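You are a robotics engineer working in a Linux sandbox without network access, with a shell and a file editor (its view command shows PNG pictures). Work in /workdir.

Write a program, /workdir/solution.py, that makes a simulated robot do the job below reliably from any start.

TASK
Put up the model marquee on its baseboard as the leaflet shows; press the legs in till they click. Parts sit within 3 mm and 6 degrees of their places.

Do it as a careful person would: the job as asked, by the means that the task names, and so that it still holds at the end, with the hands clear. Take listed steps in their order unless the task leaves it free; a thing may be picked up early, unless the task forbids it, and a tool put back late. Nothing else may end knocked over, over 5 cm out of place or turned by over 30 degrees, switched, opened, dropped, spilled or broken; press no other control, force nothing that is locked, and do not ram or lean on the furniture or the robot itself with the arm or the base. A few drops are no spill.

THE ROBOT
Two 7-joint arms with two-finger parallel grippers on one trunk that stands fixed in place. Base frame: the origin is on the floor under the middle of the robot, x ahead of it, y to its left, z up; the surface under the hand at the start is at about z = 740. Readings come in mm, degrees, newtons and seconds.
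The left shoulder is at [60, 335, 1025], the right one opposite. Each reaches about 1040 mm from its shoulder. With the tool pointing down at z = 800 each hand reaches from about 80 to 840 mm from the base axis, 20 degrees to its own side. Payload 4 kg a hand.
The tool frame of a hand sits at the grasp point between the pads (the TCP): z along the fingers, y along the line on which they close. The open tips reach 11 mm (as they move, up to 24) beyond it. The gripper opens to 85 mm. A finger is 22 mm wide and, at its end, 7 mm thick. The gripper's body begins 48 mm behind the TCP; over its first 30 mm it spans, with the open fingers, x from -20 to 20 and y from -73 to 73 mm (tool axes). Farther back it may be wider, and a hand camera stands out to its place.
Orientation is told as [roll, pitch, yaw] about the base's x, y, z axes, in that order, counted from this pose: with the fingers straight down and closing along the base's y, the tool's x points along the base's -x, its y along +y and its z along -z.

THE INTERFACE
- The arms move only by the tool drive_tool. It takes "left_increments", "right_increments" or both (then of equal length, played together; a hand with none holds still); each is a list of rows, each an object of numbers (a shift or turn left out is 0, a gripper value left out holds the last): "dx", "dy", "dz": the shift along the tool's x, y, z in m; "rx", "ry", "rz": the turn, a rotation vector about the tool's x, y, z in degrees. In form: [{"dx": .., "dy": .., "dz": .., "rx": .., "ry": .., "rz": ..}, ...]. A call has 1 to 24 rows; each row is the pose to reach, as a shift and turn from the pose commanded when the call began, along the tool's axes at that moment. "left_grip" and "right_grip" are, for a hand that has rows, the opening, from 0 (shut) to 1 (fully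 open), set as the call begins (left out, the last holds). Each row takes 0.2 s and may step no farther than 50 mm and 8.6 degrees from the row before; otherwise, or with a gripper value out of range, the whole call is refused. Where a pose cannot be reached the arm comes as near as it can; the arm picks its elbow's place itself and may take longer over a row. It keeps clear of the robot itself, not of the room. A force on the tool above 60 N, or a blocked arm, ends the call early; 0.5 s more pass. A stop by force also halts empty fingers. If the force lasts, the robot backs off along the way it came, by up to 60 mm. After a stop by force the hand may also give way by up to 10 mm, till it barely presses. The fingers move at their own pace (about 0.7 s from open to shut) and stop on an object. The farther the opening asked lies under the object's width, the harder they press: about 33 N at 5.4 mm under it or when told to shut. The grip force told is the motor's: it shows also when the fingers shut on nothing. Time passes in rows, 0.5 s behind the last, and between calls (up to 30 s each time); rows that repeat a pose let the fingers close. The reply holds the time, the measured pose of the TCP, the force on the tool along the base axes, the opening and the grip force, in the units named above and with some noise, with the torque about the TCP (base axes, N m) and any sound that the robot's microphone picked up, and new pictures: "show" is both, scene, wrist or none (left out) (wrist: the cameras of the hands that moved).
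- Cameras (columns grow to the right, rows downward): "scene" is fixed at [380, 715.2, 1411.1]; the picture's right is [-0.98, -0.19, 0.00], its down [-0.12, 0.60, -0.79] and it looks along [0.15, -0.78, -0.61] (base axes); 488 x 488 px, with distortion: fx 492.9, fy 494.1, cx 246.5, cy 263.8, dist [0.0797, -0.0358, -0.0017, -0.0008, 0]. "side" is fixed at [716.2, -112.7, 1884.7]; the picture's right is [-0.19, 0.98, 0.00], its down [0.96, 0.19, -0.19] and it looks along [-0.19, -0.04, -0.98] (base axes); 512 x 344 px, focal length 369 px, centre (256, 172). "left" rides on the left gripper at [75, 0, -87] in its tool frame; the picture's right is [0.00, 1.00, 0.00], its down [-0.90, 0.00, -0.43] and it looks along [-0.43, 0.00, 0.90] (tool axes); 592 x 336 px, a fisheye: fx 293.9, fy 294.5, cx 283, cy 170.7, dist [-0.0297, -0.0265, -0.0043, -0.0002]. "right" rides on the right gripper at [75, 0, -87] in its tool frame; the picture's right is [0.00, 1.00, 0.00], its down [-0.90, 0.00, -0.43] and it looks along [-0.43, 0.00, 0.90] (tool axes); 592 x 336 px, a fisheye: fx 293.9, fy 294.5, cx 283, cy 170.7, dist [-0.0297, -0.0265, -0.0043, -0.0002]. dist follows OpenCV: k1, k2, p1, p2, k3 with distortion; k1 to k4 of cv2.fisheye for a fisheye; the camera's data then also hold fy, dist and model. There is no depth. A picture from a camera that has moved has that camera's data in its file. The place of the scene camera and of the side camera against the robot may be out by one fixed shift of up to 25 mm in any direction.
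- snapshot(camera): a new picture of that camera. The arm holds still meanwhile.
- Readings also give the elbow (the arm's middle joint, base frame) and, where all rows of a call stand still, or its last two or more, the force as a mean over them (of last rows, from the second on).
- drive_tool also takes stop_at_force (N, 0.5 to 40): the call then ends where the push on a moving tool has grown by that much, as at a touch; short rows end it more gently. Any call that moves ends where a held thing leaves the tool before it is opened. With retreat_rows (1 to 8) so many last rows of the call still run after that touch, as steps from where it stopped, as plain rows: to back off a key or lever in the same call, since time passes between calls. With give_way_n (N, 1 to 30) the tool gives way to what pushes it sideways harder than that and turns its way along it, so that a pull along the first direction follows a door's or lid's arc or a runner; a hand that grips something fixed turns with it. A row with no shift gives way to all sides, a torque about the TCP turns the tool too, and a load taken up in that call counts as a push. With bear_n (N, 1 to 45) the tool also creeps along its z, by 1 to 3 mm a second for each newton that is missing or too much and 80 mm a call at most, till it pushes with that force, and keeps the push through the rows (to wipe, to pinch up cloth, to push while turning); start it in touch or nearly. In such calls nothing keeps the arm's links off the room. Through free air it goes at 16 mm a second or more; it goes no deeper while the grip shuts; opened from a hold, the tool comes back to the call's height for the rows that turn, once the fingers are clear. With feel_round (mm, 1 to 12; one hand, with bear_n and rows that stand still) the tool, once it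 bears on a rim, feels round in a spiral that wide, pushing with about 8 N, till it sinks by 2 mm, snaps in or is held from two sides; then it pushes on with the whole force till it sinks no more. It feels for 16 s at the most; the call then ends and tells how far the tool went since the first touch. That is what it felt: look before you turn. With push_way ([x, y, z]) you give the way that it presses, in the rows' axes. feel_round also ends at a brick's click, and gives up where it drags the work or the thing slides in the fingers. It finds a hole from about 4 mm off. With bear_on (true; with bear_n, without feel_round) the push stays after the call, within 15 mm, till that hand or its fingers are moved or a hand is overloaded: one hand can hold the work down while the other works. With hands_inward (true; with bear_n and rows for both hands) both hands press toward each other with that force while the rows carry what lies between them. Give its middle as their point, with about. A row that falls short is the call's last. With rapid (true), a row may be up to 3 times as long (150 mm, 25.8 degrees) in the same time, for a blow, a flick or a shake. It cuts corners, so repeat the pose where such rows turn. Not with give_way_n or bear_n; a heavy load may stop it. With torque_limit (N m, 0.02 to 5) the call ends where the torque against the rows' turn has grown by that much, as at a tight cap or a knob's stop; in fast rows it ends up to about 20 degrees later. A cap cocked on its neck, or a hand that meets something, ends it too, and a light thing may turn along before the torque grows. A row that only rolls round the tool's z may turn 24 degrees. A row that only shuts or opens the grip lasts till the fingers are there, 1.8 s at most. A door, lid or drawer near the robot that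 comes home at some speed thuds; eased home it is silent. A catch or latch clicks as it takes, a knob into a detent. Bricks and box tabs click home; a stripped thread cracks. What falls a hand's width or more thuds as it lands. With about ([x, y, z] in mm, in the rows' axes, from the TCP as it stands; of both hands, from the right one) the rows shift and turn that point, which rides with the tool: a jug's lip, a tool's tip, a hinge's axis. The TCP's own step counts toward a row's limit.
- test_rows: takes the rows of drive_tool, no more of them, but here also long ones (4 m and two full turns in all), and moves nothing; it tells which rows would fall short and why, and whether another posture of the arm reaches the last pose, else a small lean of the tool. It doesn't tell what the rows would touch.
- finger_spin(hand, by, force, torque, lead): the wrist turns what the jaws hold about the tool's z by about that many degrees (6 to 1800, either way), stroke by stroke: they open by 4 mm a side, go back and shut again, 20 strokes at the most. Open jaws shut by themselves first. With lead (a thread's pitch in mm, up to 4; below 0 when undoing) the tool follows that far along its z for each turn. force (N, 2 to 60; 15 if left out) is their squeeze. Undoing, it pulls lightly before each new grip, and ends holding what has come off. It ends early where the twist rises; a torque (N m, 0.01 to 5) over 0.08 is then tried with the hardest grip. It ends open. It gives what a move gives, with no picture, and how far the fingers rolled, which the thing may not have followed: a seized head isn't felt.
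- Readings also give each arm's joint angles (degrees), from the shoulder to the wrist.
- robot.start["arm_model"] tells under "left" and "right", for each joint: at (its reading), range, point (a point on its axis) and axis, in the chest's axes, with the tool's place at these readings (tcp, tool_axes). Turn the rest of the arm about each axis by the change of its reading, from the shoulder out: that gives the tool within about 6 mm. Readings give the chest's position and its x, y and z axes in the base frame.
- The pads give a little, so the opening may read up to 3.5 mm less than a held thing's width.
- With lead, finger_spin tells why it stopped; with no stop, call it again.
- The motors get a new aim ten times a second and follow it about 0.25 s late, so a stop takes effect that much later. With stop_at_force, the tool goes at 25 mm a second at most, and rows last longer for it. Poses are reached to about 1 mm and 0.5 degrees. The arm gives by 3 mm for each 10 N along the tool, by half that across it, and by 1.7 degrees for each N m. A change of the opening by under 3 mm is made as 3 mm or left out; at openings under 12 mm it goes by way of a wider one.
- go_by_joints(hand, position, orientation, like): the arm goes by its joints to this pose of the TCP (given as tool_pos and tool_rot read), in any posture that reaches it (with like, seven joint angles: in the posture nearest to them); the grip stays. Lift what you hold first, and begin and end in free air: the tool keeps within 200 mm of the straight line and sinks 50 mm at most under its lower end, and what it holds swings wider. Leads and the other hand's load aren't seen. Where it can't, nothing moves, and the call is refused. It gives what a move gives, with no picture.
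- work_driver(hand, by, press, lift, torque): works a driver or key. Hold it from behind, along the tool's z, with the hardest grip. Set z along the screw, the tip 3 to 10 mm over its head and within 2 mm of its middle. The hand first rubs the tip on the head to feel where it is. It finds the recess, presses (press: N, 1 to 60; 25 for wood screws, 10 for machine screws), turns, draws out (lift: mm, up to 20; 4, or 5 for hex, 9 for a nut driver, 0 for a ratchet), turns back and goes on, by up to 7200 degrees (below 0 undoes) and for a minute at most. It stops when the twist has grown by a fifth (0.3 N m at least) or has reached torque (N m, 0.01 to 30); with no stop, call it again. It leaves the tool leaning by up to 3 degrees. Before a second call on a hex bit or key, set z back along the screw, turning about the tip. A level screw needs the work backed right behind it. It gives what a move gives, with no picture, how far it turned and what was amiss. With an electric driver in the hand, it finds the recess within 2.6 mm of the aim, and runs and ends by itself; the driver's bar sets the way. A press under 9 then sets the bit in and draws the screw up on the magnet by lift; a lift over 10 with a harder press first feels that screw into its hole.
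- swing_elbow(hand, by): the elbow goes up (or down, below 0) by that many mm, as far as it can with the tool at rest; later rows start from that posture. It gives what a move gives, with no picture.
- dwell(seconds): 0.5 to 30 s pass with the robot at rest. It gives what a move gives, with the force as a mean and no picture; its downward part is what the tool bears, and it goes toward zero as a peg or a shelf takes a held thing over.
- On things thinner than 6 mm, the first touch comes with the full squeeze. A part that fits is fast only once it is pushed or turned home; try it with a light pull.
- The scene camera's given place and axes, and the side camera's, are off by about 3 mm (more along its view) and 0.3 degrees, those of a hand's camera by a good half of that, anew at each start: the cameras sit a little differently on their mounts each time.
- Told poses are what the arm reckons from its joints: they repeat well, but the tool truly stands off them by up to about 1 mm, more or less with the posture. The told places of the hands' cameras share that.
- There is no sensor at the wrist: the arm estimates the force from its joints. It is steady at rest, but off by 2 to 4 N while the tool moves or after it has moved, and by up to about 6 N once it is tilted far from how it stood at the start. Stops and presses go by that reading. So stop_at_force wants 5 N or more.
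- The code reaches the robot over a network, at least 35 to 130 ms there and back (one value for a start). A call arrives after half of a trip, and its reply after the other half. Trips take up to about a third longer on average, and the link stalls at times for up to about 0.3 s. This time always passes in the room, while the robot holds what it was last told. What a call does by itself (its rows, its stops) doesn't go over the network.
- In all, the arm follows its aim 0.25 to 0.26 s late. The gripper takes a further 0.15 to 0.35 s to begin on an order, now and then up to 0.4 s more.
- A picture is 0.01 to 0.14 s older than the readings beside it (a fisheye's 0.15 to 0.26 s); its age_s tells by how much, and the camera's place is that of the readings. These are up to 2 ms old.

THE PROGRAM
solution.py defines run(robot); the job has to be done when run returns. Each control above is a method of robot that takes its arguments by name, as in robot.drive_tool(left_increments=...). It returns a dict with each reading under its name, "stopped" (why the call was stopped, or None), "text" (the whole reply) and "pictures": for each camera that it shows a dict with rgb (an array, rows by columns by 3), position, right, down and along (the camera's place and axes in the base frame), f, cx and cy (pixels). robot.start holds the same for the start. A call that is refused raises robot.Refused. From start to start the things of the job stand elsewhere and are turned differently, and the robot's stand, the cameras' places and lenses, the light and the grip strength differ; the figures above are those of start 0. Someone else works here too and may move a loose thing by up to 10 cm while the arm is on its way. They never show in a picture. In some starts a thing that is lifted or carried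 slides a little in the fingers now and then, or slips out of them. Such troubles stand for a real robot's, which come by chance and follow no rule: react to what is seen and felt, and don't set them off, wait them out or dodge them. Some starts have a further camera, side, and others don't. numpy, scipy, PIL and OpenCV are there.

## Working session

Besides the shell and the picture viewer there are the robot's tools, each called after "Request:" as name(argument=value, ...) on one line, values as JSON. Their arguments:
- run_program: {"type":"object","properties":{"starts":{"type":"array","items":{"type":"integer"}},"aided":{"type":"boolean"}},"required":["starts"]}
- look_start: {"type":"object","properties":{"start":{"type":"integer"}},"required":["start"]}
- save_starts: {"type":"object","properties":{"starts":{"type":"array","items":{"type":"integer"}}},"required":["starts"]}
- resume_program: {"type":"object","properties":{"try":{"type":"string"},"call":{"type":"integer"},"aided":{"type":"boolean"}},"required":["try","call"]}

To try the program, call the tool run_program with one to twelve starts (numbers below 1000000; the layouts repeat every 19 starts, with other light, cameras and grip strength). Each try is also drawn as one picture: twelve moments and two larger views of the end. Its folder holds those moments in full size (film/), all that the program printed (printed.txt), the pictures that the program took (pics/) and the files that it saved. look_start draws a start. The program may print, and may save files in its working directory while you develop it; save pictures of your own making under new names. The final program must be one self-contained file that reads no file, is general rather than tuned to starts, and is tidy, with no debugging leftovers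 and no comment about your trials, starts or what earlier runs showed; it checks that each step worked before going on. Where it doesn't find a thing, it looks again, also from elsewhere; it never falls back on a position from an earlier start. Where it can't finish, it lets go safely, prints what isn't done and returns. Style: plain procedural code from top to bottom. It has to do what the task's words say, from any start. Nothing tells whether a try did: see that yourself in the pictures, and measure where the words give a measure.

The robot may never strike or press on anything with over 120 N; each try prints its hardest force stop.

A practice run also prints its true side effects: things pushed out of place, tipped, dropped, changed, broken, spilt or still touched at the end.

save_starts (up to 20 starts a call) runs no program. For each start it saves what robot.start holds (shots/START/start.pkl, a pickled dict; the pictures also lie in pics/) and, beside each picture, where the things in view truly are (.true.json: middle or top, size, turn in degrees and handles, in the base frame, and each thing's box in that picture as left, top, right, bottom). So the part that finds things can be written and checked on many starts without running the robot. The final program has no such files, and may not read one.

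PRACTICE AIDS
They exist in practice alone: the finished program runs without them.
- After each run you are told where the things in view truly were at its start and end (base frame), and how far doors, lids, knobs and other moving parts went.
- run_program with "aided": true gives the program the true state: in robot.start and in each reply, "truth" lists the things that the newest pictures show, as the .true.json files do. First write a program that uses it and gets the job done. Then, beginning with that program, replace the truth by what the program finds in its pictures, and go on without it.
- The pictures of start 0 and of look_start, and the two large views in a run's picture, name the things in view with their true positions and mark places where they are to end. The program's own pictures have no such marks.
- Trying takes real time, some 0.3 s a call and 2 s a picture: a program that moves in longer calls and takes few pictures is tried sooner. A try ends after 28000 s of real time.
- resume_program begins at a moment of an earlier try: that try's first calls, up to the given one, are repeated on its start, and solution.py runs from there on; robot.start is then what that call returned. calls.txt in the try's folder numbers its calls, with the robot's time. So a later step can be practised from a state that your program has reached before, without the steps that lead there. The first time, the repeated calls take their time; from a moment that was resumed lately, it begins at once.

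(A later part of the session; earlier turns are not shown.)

```bash
cd /workdir && ls && ls src dev runs | head -80 && wc -l src/* && cat src/a_geom.py src/b_shapes.py
```

```text
dev
pics
runs
shots
solution.py
src
start0
tmp
dev:
arm1.py
base.py
build.sh
c1.py
c2.py
c3.py
cal1.py
cal2.py
cal3.py
cal4.py
cams.pkl
dbg.py
f1.py
f2.py
f3.py
g1.py
h1.py
lib.py
list.py
mnt.py
mont.py
mount5.pkl
mounts8.pkl
p1.py
st.py
t_err.py
t_survey.py

runs:
002_start7
003_start5
004_start0
004_start1
004_start10
004_start11
004_start13
004_start16
004_start18
004_start3
004_start4
004_start5
004_start6
004_start8
007_start2
007_start5
007_start7
008_start0
008_start1
008_start10
008_start11
008_start12
008_start13
008_start16
008_start18
008_start3
008_start4
008_start6
008_start9

src:
a_geom.py
b_shapes.py
c_vision.py
d_find.py
e_motion.py
f_survey.py
g_plan.py
h_job.py
  199 src/a_geom.py
   88 src/b_shapes.py
  225 src/c_vision.py
  154 src/d_find.py
  248 src/e_motion.py
   36 src/f_survey.py
   58 src/g_plan.py
  110 src/h_job.py
 1118 total
"""Puts up the model marquee: legs, trusses, rails, finials and roof bays, in the leaflet's order.

Lengths are in mm and angles in degrees. A pose is a 4 x 4 matrix in the base frame.
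"""
import dataclasses
import functools
import itertools

import cv2
import numpy as np
from scipy.ndimage import gaussian_filter
from scipy.spatial import ConvexHull
from scipy.spatial.transform import Rotation

HANDS = ("left", "right")
SIDE = {"left": 1, "right": -1}
OTHER = {"left": "right", "right": "left"}
UP = np.array([0.0, 0.0, 1.0])
FINGERS_DOWN = np.diag([-1.0, 1.0, -1.0, 1.0])
TABLE_Z = 740.0
FULL_OPENING = 85.0
UPPER_ARM, FOREARM, WRIST_TO_TCP = 420.8, 314.4, 309.5
ELBOW_OUT = np.radians(25)

state = {}


@dataclasses.dataclass(eq=False)
class Thing:
    """Something in the room. It may ride on a rack or the board, and fill a seat of the marquee."""
    kind: str
    shape: dict
    pose: np.ndarray
    on: object = None
    seat: object = None


@dataclasses.dataclass(eq=False)
class Grasp:
    """The tool's pose on a part, and the part's width between the pads. A firm one is fit for building."""
    pose: np.ndarray
    width: float
    opening: int
    firm: bool
    cost: float


class Trouble(Exception):
    """A step did not work."""


# ---------------------------------------------------------------- poses

def shift(x=0.0, y=0.0, z=0.0):
    pose = np.eye(4)
    pose[:3, 3] = x, y, z
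    return pose


def turn(axes, angles):
    pose = np.eye(4)
    pose[:3, :3] = Rotation.from_euler(axes, angles, degrees=True).as_matrix()
    return pose


def upright(x, y, z, yaw=0.0):
    return shift(x, y, z) @ turn("z", yaw)


def raised(pose, height):
    return shift(0, 0, height) @ pose


def inverse(pose):
    return np.linalg.inv(pose)


def carry_points(pose, points):
    return np.asarray(points, float) @ pose[:3, :3].T + pose[:3, 3]


def unit(vectors):
    return vectors / np.maximum(np.linalg.norm(vectors, axis=-1, keepdims=True), 1e-9)


def yaw_of(pose):
    return np.degrees(np.arctan2(pose[1, 0], pose[0, 0]))


def tilt_of(pose):
    return np.degrees(np.arccos(np.clip(pose[2, 2], -1, 1)))


def step_pose(step):
    """The pose of a step: a shift and a rotation vector."""
    pose = shift(*step[:3])
    pose[:3, :3] = Rotation.from_rotvec(step[3:], degrees=True).as_matrix()
    return pose


def step_between(start, end):
    """The step from one pose to another, along the axes of the first."""
    change = inverse(start) @ end
    return np.r_[change[:3, 3], Rotation.from_matrix(change[:3, :3]).as_rotvec(degrees=True)]


def gap_between(start, end):
    step = step_between(start, end)
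    return np.linalg.norm(step[:3]), np.linalg.norm(step[3:])


# ---------------------------------------------------------------- shapes

def segment(start, end, first, second):
    """Edge samples: rows of a point, its tangent and the normals of the two faces that meet."""
    start, end = np.asarray(start, float), np.asarray(end, float)
    count = int(np.clip(np.linalg.norm(end - start) / 2.5, 2, 50))
    points = start + np.outer((np.arange(count) + 0.5) / count, end - start)
    return np.c_[points, np.tile(np.r_[unit(end - start), first, second], (count, 1))]


def round_of(count):
    angles = (np.arange(count) + 0.5) * 2 * np.pi / count
    return np.c_[np.cos(angles), np.sin(angles), np.zeros(count)]


def circle(centre, radius, face, wall):
    out = round_of(int(12 + 2 * radius))
    faces = np.tile(face * UP, (len(out), 1))
    return np.c_[centre + radius * out, np.cross(UP, out), faces, out if wall else faces]


def planes_of(corners):
    return np.unique(ConvexHull(corners).equations.round(5), axis=0)


def solid(corners):
    corners = np.array(corners, float)
    planes = planes_of(corners)
    touching = np.abs(corners @ planes[:, :3].T + planes[:, 3]) < 0.01
    edges = []
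    for a, b in itertools.combinations(range(len(planes)), 2):
        ends = corners[touching[:, a] & touching[:, b]]
        if len(ends) == 2:
            edges.append(segment(*ends, planes[a, :3], planes[b, :3]))
    return {"hulls": [planes], "corners": [corners], "edges": edges}


def box(xs, ys, zs):
    return solid(list(itertools.product(xs, ys, zs)))


def rod(x, y, radius, low, high, rims=(-1, 1)):
    corners = np.vstack([[x, y, z] + radius * round_of(12) for z in (low, high)])
    edges = [circle([x, y, high if face > 0 else low], radius, face, True) for face in rims]
    return {"hulls": [planes_of(corners)], "corners": [corners], "edges": edges,
            "rods": [(x, y, radius, low, high)]}


def ball(x, y, z, radius):
    corners = np.vstack([[x, y, z + radius * np.sin(a)] + radius * np.cos(a) * round_of(8)
                         for a in np.radians([-80, -40, 0, 40, 80])])
    return {"hulls": [planes_of(corners)], "corners": [corners], "balls": [(x, y, z, radius)]}


def hole(x, y, z, radius, face=1):
    return {"edges": [circle([x, y, z], radius, face, False)]}


def grid_of(xs, ys, zs):
    return np.stack(np.meshgrid(xs, ys, zs, indexing="ij"), axis=-1).reshape(-1, 3).astype(float)


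def skin_of(corners, planes):
    points = grid_of(*(np.arange(low + 0.1, high, 7) for low, high in zip(corners.min(0), corners.max(0))))
    return points[inside([planes], points) & ~inside([planes], points, -7)]


def inside(hulls, points, margin=0.0):
    return np.any([(points @ h[:, :3].T + h[:, 3]).max(axis=1) < margin for h in hulls], axis=0)


def shape_of(pieces):
    """Joins pieces into one shape, without the edges where two of them lie flush."""
    shape = {key: [item for piece in pieces for item in piece.get(key, [])]
             for key in ("hulls", "corners", "edges", "rods", "balls")}
    edges = np.vstack(shape["edges"])
    points, first, second = edges[:, :3], edges[:, 6:9], edges[:, 9:]
    flush = inside(shape["hulls"], points + 0.3 * first - 0.1 * second)
    flush |= inside(shape["hulls"], points + 0.3 * second - 0.1 * first)
    flush &= ~inside(shape["hulls"], points + 0.1 * first + 0.1 * second)
    shape["edges"] = edges[~flush]
    shape["skin"] = np.vstack([points, *shape["corners"], *map(skin_of, shape["corners"], shape["hulls"])])
    shape["middle"] = (shape["skin"].min(axis=0) + shape["skin"].max(axis=0)) / 2
    shape["bounds"] = [(c.mean(axis=0), np.linalg.norm(c - c.mean(axis=0), axis=1).max())
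                       for c in shape["corners"]]
    return shape


def pin(x, y, radius, low, high):
    return [rod(x, y, radius, low, high - radius, rims=(-1,)), ball(x, y, high - 0.8 * radius, 0.8 * radius)]


def slab(half_width, section):
    """A solid that reaches as far to both sides along x, with a convex section in y and z."""
    return solid([(x, y, z) for x in (-half_width, half_width) for y, z in section])


@functools.lru_cache(maxsize=None)
def gripper_shape(opening):
    """The hand in its tool frame, a little larger than it is."""
    half = opening / 2
    tip = np.sqrt(57.15 ** 2 - (half - 5) ** 2) - 32.5
    pieces = [box((-32, 32), (-40, 40), (-100, -63)), rod(0, 0, 47, -310, -85),
              box((-60, -30), (-18, 18), (-145, -90)), box((30, 90), (-50, 50), (-200, -150)),
              box((40, 102), (-20, 20), (-125, -90))]
    for side in (-1, 1):
        pad = [(half - 0.3, tip), (half + 8.5, tip), (half + 8.5, tip - 40), (half - 0.3, tip - 40)]
        back = [(half + 2, tip - 10), (half + 15, tip - 16), (half + 17, tip - 48), (half + 2, tip - 48)]
        inner = [(half + 1, tip - 46), (half + 16, tip - 46), (22, -80), (5, -74)]
        outer = [(half + 12, tip - 45), (half + 33, tip - 45), (max(69, half + 33), -68), (69, -95), (20, -85)]
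        for width, section in ((11, pad), (10, back), (20, inner), (14.5, outer)):
            pieces.append(slab(width, [(side * y, z) for y, z in section]))
    return shape_of(pieces)


def pads_shape():
    """The edges of the wide open pads, in the tool frame."""
    edges = []
    for side in (-1, 1):
        y, face = side * 43.3, np.array([0, -side, 0])
        edges += [segment((-11.5, y, -24), (-11.5, y, 8), face, face), segment((11.5, y, -24), (11.5, y, 2), face, face),
                  segment((-8, y, 11.5), (7, y, 11.5), face, face)]
    return {"edges": np.vstack(edges), "hulls": [], "bounds": [], "rods": [], "balls": [], "middle": np.zeros(3)}


def board_shape():
    lawn = [(-143, -98, 18.6), (143, -98, 18.6), (143, 98, 18.6), (-143, 98, 18.6)]
    pieces = [box((-149.3, 149.3), (-104.3, 104.3), (0, 18.6)),
              {"edges": [segment(lawn[k - 1], lawn[k], UP, UP) for k in range(4)]}]
    for x, y in itertools.product(FRAME_XS, EAVE_YS):
        pieces += [rod(x, y, 9.75, 18.6, 34), hole(x, y, 33.9, 5.2)]
    return shape_of(pieces)


def truss_shape():
    pieces = [box((-5.8, 5.8), (-6, 6), (21, 62)), box((-70, 70), (-6, 6), (15, 22))] + pin(0, 0, 2.25, 62, 84)
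    for side in (-1, 1):
        rafter = [(67.8, 24.2), (5.5, 58.2), (1.6, 51), (63.9, 17)]
        pieces += [solid([(side * x, y, z) for x, z in rafter for y in (-6, 6)]), rod(side * 75, 0, 7.2, 0, 22)]
        pieces += pin(side * 75, 0, 2.25, 22, 34)
    return shape_of(pieces)


def rail_shape():
    holes = [hole(x, 0, 5 + 5 * face, 2.9, face) for x in FRAME_XS for face in (-1, 1)]
    return shape_of([box((-127, 127), (-6.5, 6.5), (0, 10))] + holes)


def bay_shape():
    pieces = [box((-23.5, 23.5), (-7, 7), (63, 80)), box((-48.2, 48.2), (-7.7, 7.7), (61, 63.5))]
    for side in (-1, 1):
        slope = unit(np.array([0, side * 42.5, 79.7]))
        stripes = [segment((x, side * 7.7, 63.5), (x, side * 87.4, 21), slope, slope)
                   for x in 13.75 * np.arange(-2.5, 3)]
        pieces += [slab(48.2, [(side * 7.7, 63.5), (side * 87.4, 21), (side * 87.4, 18.5), (side * 7.7, 61)]),
                   box((-48.2, 48.2), (side * 85, side * 87.4), (3, 21)), {"edges": stripes}]
    return shape_of(pieces)


FRAME_XS = (-115, 0, 115)
EAVE_YS = (-75, 75)
SHAPES = {
    "board": board_shape(),
    "leg": shape_of([rod(0, 0, 5, 0, 96)] + pin(0, 0, 2.95, 96, 108)),
    "truss": truss_shape(),
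    "rail": rail_shape(),
    "finial": shape_of([rod(0, 0, 6.7, 0, 13.5), rod(0, 0, 3, 13.5, 17, rims=()), ball(0, 0, 22.7, 7.5)]),
    "bay": bay_shape(),
    "leg rack": shape_of([box((-75, 75), (-47, 47), (0, 29.5))]),
    "truss rack": shape_of([box((-90, 90), (-75, 75), (0, 10))]),
    "rail rack": shape_of([box((-85, 85), (-50, 50), (0, 4))]
                          + [box((x - 5, x + 5), (-48, 48), (4, 15)) for x in (-70, 70)]),
    "leaflet": shape_of([slab(210, [(0, 0), (0, 6), (148, 263), (190, 0)])]),
}
```

```bash
cd /workdir && cat src/c_vision.py src/d_find.py
```

```text
# ---------------------------------------------------------------- pictures

def told_camera(picture):
    camera = shift(*picture["position"])
    camera[:3, :3] = Rotation.from_matrix(np.c_[picture["right"], picture["down"], picture["along"]]).as_matrix()
    return camera


def view_of(picture, hand, tool, screens):
    """A hand camera's picture with all that is needed to measure in it."""
    rgb = cv2.GaussianBlur(np.asarray(picture["rgb"], np.float32), (0, 0), 0.6)
    grey = rgb.mean(axis=2, keepdims=True)
    vivid = 0.6 * grey + 1.5 * (rgb - grey)
    level = cv2.GaussianBlur(grey, (0, 0), 4)[..., None] + 30
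    slopes = [cv2.Scharr(vivid, -1, *way, scale=1 / 32) / level for way in ((1, 0), (0, 1))]
    return {"hand": hand, "tool": tool, "screens": screens, "rgb": rgb, "slopes": slopes,
            "dist": np.asarray(picture["dist"], float), "focal": np.array([picture["f"], picture["fy"]]),
            "centre": np.array([picture["cx"], picture["cy"]])}


def camera_of(view):
    return view["tool"] @ state["mount"][view["hand"]]


def bent(view, angles):
    return angles * np.polyval(np.r_[view["dist"][::-1], 1], angles ** 2)


def project(view, points):
    camera = camera_of(view)
    local = (np.asarray(points, float) - camera[:3, 3]) @ camera[:3, :3]
    across = np.maximum(np.hypot(local[..., 0], local[..., 1]), 1e-9)
    radii = bent(view, np.minimum(np.arctan2(across, local[..., 2]), 1.3))
    return view["centre"] + view["focal"] * local[..., :2] * (radii / across)[..., None]


def rays_of(view):
    """The way that each pixel looks, row by row."""
    rows, columns = np.indices(view["rgb"].shape[:2]).reshape(2, -1)
    flat, table = (np.c_[columns, rows] - view["centre"]) / view["focal"], np.linspace(0, 1.3, 200)
    angles = np.interp(np.linalg.norm(flat, axis=1), bent(view, table), table)
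    return np.c_[unit(flat) * np.sin(angles)[:, None], np.cos(angles)] @ camera_of(view)[:3, :3].T


def in_picture(view, pixels, margin=4):
    rows, columns = view["rgb"].shape[:2]
    framed = np.all((pixels > margin) & (pixels < [columns - 1 - margin, rows - 1 - margin]), axis=-1)
    return framed & (np.linalg.norm((pixels - view["centre"]) / view["focal"], axis=-1) < 0.92)


def sample(image, pixels):
    """The image's values at a table of pixels."""
    return cv2.remap(image, pixels.astype(np.float32), None, cv2.INTER_LINEAR)


def first_hits(eye, ways, bodies):
    """How far rays from an eye go till they meet one of some bodies, and which one that is."""
    lengths, met = np.full(len(ways), 1e4), np.full(len(ways), -1)
    for number, body in enumerate(bodies):
        start, local = carry_points(inverse(body.pose), eye), ways @ body.pose[:3, :3]
        for planes, (middle, radius) in zip(body.shape["hulls"], body.shape["bounds"]):
            offset = middle - start
            near = np.flatnonzero((local @ offset) ** 2 > offset @ offset - radius ** 2)
            if len(near):
                rates = local[near] @ planes[:, :3].T + 1e-9
                meets = -(planes[:, :3] @ start + planes[:, 3] + 0.15) / rates
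                enter = np.where(rates < 0, meets, 0).max(axis=1)
                leave = np.where(rates > 0, meets, 1e4).min(axis=1)
                hit = (0 < enter) & (enter < np.minimum(leave, lengths[near]))
                lengths[near[hit]], met[near[hit]] = enter[hit], number
    return lengths, met


def outline(shape, eye):
    """Points and tangents of the edges and contours that face an eye, in the shape's frame."""
    edges = shape["edges"]
    sight = unit(eye - edges[:, :3])
    facing = np.maximum((sight * edges[:, 6:9]).sum(axis=1), (sight * edges[:, 9:]).sum(axis=1))
    found = [edges[facing > 0.12, :6]]
    for x, y, radius, low, high in shape["rods"]:
        away = np.array([eye[0] - x, eye[1] - y, 0])
        distance = np.linalg.norm(away)
        count = int((high - low) * distance / np.hypot(distance, eye[2] - high) / 1.2)
        if distance > 1.5 * radius and count:
            lean = radius / distance
            heights = low + (np.arange(count) + 0.5) / count * (high - low)
            for side in (-1, 1):
                out = lean * unit(away) + side * np.sqrt(1 - lean ** 2) * np.cross(UP, unit(away))
                points = [x, y, 0] + radius * out + np.outer(heights, UP)
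                found.append(np.c_[points, np.tile(UP, (count, 1))])
    for *middle, radius in shape["balls"]:
        way = unit(eye - middle)
        first = unit(np.cross(way, [0.6, 0.8, 0]))
        out = round_of(int(12 + 3 * radius)) @ [first, np.cross(way, first), way]
        found.append(np.c_[middle + radius * out, np.cross(way, out)])
    return np.vstack(found)


def seen_edges(view, bodies):
    """The bodies' edge points that a view shows, with their pixels and their normals there."""
    eye = camera_of(view)[:3, 3]
    outlines = [(body.pose, outline(body.shape, carry_points(inverse(body.pose), eye))) for body in bodies]
    points = np.vstack([carry_points(pose, edges[:, :3]) for pose, edges in outlines])
    tangents = np.vstack([edges[:, 3:] @ pose[:3, :3].T for pose, edges in outlines])
    keep = in_picture(view, project(view, points))
    sight = points[keep] - eye
    lengths, _ = first_hits(eye, unit(sight), {*bodies, *view["screens"], *state["things"]})
    keep[keep] = lengths > np.linalg.norm(sight, axis=1)
    points, tangents = points[keep], tangents[keep]
    pixels = project(view, points)
    along = unit(project(view, points + 0.1 * tangents) - pixels)
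    return points, pixels, np.c_[-along[:, 1], along[:, 0]]


def edge_offsets(view, pixels, normals, reach):
    """How far along each normal the picture's likeliest edge lies, and how clear it is."""
    steps = np.arange(-reach - 1, reach + 1.1, 0.5)
    spots = pixels[:, None] + steps[:, None] * normals[:, None]
    du, dv = (sample(slope, spots) for slope in view["slopes"])
    nu, nv = normals[:, 0, None, None], normals[:, 1, None, None]
    across = np.linalg.norm(du * nu + dv * nv, axis=2)
    along = np.linalg.norm(dv * nu - du * nv, axis=2)[:, 2:-2]
    across = (across[:, :-2] + 2 * across[:, 1:-1] + across[:, 2:]) / 4
    before, here, after = across[:, :-2], across[:, 1:-1], across[:, 2:]
    clear = here ** 2 / (here ** 2 + 0.05 ** 2) * ((here >= before) & (here > after) & (here > 1.5 * along))
    best = np.argmax(clear * here ** 0.3 * np.exp(-(steps[2:-2] / reach) ** 2), axis=1)
    pick = np.arange(len(pixels)), best
    bend = np.minimum(before[pick] - 2 * here[pick] + after[pick], -1e-9)
    return steps[2:-2][best] + np.clip(0.25 * (before[pick] - after[pick]) / bend, -0.5, 0.5), clear[pick]


def levers(pose, points, pulls):
    """How a step of a pose moves edge points along their normals in the picture."""
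    arms, pulls = carry_points(inverse(pose), points), pulls @ pose[:3, :3]
    return np.c_[pulls, np.radians(np.cross(arms, pulls))]


def edge_terms(view, bodies, reach):
    """The bodies' edge points, their pixels per mm, their offsets from the picture and their weights."""
    points, pixels, normals = seen_edges(view, bodies)
    if not len(points):
        return points, points, np.zeros(0), np.zeros(0)
    offsets, clear = edge_offsets(view, pixels, normals, reach)
    pulls = np.stack([((project(view, points + 0.1 * way) - pixels) * normals).sum(axis=1) / 0.1
                      for way in np.eye(3)], axis=1)
    return points, pulls, offsets, clear / (1 + (offsets / (0.45 * reach)) ** 2) ** 2


def middle_of(body):
    return carry_points(body.pose, body.shape["middle"])


def move(bodies, change):
    for body in bodies:
        body.pose = change @ body.pose


def fit(bodies, views, spread, reaches=(4, 3, 2, 1.5, 1.5), about=None):
    """Moves bodies as one onto the pictures' edges, and gives the share of their edges that these bear
    out. The spread tells how freely they shift and turn about a pose, else about the first's middle."""
    start = now = shift(*middle_of(bodies[0])) if about is None else about
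    stiffness = 1 / np.maximum(spread, 1e-3) ** 2
    for reach in reaches:
        terms = [edge_terms(view, bodies, reach) for view in views]
        points, pulls, offsets, weights = (np.concatenate(column) for column in zip(*terms))
        rows = levers(now, points, pulls)
        weighted = rows.T * weights / (0.5 * reach) ** 2
        pull = weighted @ offsets + stiffness * step_between(now, start)
        before, now = now, now @ step_pose(np.linalg.solve(weighted @ rows + np.diag(stiffness), pull))
        move(bodies, now @ inverse(before))
    return weights.sum() / (len(weights) + 5)


def steps_within(*limits, stride=1.0):
    """All steps on a grid, up to a limit for each of the three shifts and the three turns."""
    return np.array(list(itertools.product(*(np.arange(-(limit // stride), limit // stride + 1) * stride
                                             for limit in limits))))


def line_up(bodies, views, steps, about=None):
    """Moves bodies by that one of some steps which lays their edges best along the pictures' edges."""
    about = shift(*middle_of(bodies[0])) if about is None else about
    turns, scores = Rotation.from_rotvec(steps[:, 3:], degrees=True).as_matrix(), np.zeros(len(steps))
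    for view in views:
        points, _, normals = seen_edges(view, bodies)
        points, normals = points[::len(points) // 250 + 1], normals[::len(points) // 250 + 1]
        if len(points):
            du, dv = view["slopes"]
            uu, vv, uv = (du * du).sum(axis=2), (dv * dv).sum(axis=2), (du * dv).sum(axis=2)
            field = cv2.GaussianBlur(np.dstack([uu - vv, 2 * uv]) / (uu + vv + 0.07 ** 2)[..., None], (0, 0), 1)
            moved = carry_points(inverse(about), points) @ turns.transpose(0, 2, 1) + steps[:, None, :3]
            wanted = np.c_[normals[:, 0] ** 2 - normals[:, 1] ** 2, 2 * normals[:, 0] * normals[:, 1]]
            scores += (sample(field, project(view, carry_points(about, moved))) * wanted).sum(axis=(1, 2))
    if scores.max() > 0:
        move(bodies, about @ step_pose(steps[scores.argmax()]) @ inverse(about))


def calibrate_on_pads(hand, views):
    """Shifts a hand's camera so that the open pads show where they are."""
    pads = Thing("pads", pads_shape(), np.eye(4))
    views = [dict(view, tool=np.eye(4), screens=[]) for view in views if view["hand"] == hand]
    line_up([pads], views, steps_within(7, 7, 7, 0, 0, 0))
    fit([pads], views, (3, 3, 3, 0, 0, 0), (4, 3, 2, 2))
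    state["mount"][hand] = inverse(pads.pose) @ state["mount"][hand]


def calibrate_on_board(board, views):
    """Turns each camera about its pads so that the board shows in one place from all sides."""
    stiffness, pull = np.diag(np.r_[[0.3] * 6, 10, 10, 5, 0.01, 0.01, 5] ** -2), np.zeros(12)
    guess = board.pose
    for view in views:
        line_up([board], [view], steps_within(9, 9, 0, 0, 0, 2))
        share = fit([board], [view], (3, 3, 3, 0.3, 0.3, 1))
        points, pulls, _, weights = edge_terms(view, [board], 1.5)
        offsets = ((points - carry_points(guess @ inverse(board.pose), points)) * pulls).sum(axis=1)
        turns = [-levers(view["tool"], points, pulls)[:, 3:] * (hand == view["hand"]) for hand in HANDS]
        rows = np.hstack(turns + [levers(guess, points, pulls)])
        weighted = rows.T * weights * (share > 0.3) / 20
        stiffness, pull, board.pose = stiffness + weighted @ rows, pull + weighted @ offsets, guess
    answer = np.linalg.solve(stiffness, pull)
    board.pose = guess @ step_pose(answer[6:])
    for hand, angles in zip(HANDS, answer.reshape(4, 3)):
        state["mount"][hand] = step_pose(np.r_[0, 0, 0, angles]) @ state["mount"][hand]


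# ---------------------------------------------------------------- finding things

def ring_of(half_x, half_y, z):
    return np.vstack([grid_of((-half_x, half_x), np.linspace(-half_y, half_y, 5)[1:-1], [z]),
                      grid_of(np.linspace(-half_x, half_x, 5)[1:-1], (-half_y, half_y), [z])])


def on_slopes(xs):
    return np.vstack([grid_of(xs, (-30, 30), [52]), grid_of(xs, (-72, 72), [29])])


CELL = 2.5
FARTHEST = 920
MAP_CORNER = np.array([100.0, -900.0])
MAP_SIZE = np.array([440, 720])
COLOURS = {  # hue from and to, saturation from and to, least brightness
    "cloth": (135, 205, 0.2, 1, 0.1), "lawn": (80, 120, 0.3, 1, 0.2), "red": (-25, 16, 0.42, 1, 0.2),
    "tan": (17, 72, 0.24, 1, 0.2), "orange": (17, 35, 0.38, 1, 0.3), "white": (-60, 300, 0, 0.26, 0.62),
}
LOOKS = {  # the colours that show at points on and around each kind of thing
    "board": [("lawn", grid_of(np.linspace(-135, 135, 5), (-91, -40, 40, 91), [18])),
              ("cloth", ring_of(160, 115, 10))],
    "leaflet": [("white", grid_of(np.linspace(-200, 200, 12), [6], [16])),
                ("cloth", grid_of(np.linspace(-200, 200, 12), [-8], [3])),
                ("cloth", grid_of((-222, 222), (0, 5), [3]))],
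    "leg rack": [("tan", grid_of((-68, -25, 25, 68), (-40, 0, 40), [29])), ("cloth", ring_of(88, 60, 18))],
    "truss rack": [("white", np.vstack([grid_of((-x, x), (-55, 0, 55), [z]) for x, z in ((17, 52), (58, 29))])),
                   ("tan", grid_of((-84, 84), (-68, -27, 27, 68), [10])), ("cloth", ring_of(102, 90, 10))],
    "rail rack": [("orange", grid_of((-122, -95, -40, 40, 95, 122), (-33, 0, 33), [25])),
                  ("cloth", ring_of(138, 62, 18))],
    "bay": [("red", on_slopes((-41, -14, 14, 41))), ("white", on_slopes((-27.5, 0, 27.5)))],
    "finial": [("tan", grid_of((-3, 0, 3), (-3, 0, 3), [23])), ("cloth", 18 * round_of(12) + 18 * UP)],
}
CONTENTS = {  # what each rack holds, and where
    "leg rack": ("leg", grid_of((-50, 0, 50), (-25, 25), [6])),
    "truss rack": ("truss", grid_of([0], (-55, 0, 55), [10])),
    "rail rack": ("rail", grid_of([0], (-33, 0, 33), [15])),
}
COUNTS = {"board": 1, "bay": 2, "leaflet": 1, "leg rack": 1, "truss rack": 1, "rail rack": 1, "finial": 3}
ON_TABLE = (5, 5, 0.5, 0.1, 0.1, 4)


def things_of(kind):
    return [thing for thing in state["things"] if thing.kind == kind]


def with_riders(thing):
    return [thing] + [other for other in state["things"] if other.on is thing]


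def cells_of(points):
    cells = np.clip(np.round((points[..., :2] - MAP_CORNER) / CELL).astype(int), 0, MAP_SIZE - 1)
    return cells[..., 0], cells[..., 1]


def map_points(z):
    xs, ys = MAP_CORNER[:, None, None] + CELL * np.indices(MAP_SIZE)
    return np.stack([xs, ys, np.full(MAP_SIZE, z)], axis=-1)


def colour_mask(view, colour):
    """Where a colour shows, once the light is balanced on the table's cloth."""
    if "hsv" not in view:
        hsv = cv2.cvtColor(view["rgb"] / 255, cv2.COLOR_RGB2HSV)
        cloth = (np.abs(hsv[..., 0] - 178) < 38) & (hsv[..., 1] > 0.2) & (hsv[..., 2] > 0.2)
        gains = (88, 140, 128) / np.median(view["rgb"][cloth], axis=0) if cloth.sum() > 500 else np.ones(3)
        view["hsv"] = cv2.cvtColor(view["rgb"] * np.float32(gains / 255), cv2.COLOR_RGB2HSV)
        view["hsv"][..., 0] = (view["hsv"][..., 0] + 60) % 360 - 60
    low_hue, high_hue, low, high, dark = COLOURS[colour]
    return np.float32(np.all((view["hsv"] >= (low_hue, low, dark)) & (view["hsv"] <= (high_hue, high, 9)), axis=2))


def cover_of(view, bodies):
    """Where in a view some bodies are."""
    cover = np.zeros(view["rgb"].shape[:2], np.float32)
    camera = camera_of(view)
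    for body in bodies:
        for corners in body.shape["corners"]:
            corners = carry_points(body.pose, corners)
            if len(corners) <= 8:
                corners = np.linspace(corners[:, None], corners, 5).reshape(-1, 3)
            corners = corners[unit(corners - camera[:3, 3]) @ camera[:3, 2] > 0.2]
            if len(corners):
                cv2.fillConvexPoly(cover, cv2.convexHull(project(view, corners).round().astype(np.int32)), 1)
    return cv2.dilate(cover, np.ones((5, 5)))


def colour_map(views, covers, colour, z):
    """How much of a colour the views show at each cell of the map, at a height. What they hide is cloth."""
    points = map_points(z)
    weight = np.full(MAP_SIZE, 1e-4, np.float32)
    total = weight * (colour == "cloth")
    for view, cover in zip(views, covers):
        pixels = project(view, points)
        free = in_picture(view, pixels) * (1 - sample(cover, pixels))
        seen = free * unit(camera_of(view)[:3, 3] - points)[..., 2] ** 6
        total += seen * sample(colour_mask(view, colour), pixels)
        weight += seen
    return total / weight


def likely_poses(kind, views, count):
    """The poses on the table at which the views' colours are most like a kind of thing."""
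    covers = [cover_of(view, view["screens"] + state["things"]) for view in views]
    maps = {(colour, z): np.pad(colour_map(views, covers, colour, state["table"] + z), 100)
            for colour, points in LOOKS[kind] for z in set(points[:, 2])}
    best, best_yaw = np.zeros(MAP_SIZE), np.zeros(MAP_SIZE)
    for yaw in range(-180, 0, 180 if kind == "finial" else 4):
        score = 1
        for colour, points in LOOKS[kind]:
            cells = 100 + np.round(carry_points(turn("z", yaw), points)[:, :2] / CELL).astype(int)
            score = score * sum(maps[colour, z][i:i + MAP_SIZE[0], j:j + MAP_SIZE[1]]
                                for (i, j), z in zip(cells, points[:, 2])) / len(points)
        best_yaw[score > best] = yaw
        best = np.maximum(best, score)
    best **= 1 / len(LOOKS[kind])
    places, found = map_points(state["table"]), []
    best[places[..., 0] > FARTHEST] = 0
    while len(found) < count and best.max() > 0.7:
        cell = np.unravel_index(best.argmax(), best.shape)
        found.append((best[cell], upright(*places[cell], best_yaw[cell])))
        best[np.linalg.norm(places - places[cell], axis=2) < (14 if kind == "finial" else 80)] = 0
    return found


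def shown(view, bodies):
    """How much a view shows of some bodies."""
    points = seen_edges(view, bodies)[0]
    return (1 / np.linalg.norm(points - camera_of(view)[:3, 3], axis=1)).sum()


def best_views(views, bodies):
    return sorted(views, key=lambda view: shown(view, bodies))[-2:]


def find(kind, views):
    """Adds to the known things those of a kind that are missing and that the views show."""
    missing, found = COUNTS[kind] - len(things_of(kind)), []
    for likeness, pose in likely_poses(kind, views, missing + 3) if missing else []:
        bodies = [Thing(kind, SHAPES[kind], pose)]
        if kind in CONTENTS:
            part, places = CONTENTS[kind]
            bodies += [Thing(part, SHAPES[part], pose @ shift(*place), bodies[0]) for place in places]
        near = best_views(views, bodies)
        line_up(bodies, near, level_steps(6, 1.5, range(-3, 4)))
        share = fit(bodies, near, ON_TABLE, reaches=(3, 3, 2, 2))
        found.append((likeness ** 3 * share, bodies))
        bodies[0].dbg = likeness, share
    for merit, bodies in sorted(found, key=lambda pair: -pair[0])[:missing]:
        if merit > 0.0:
            state["things"] += bodies
    return found
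```

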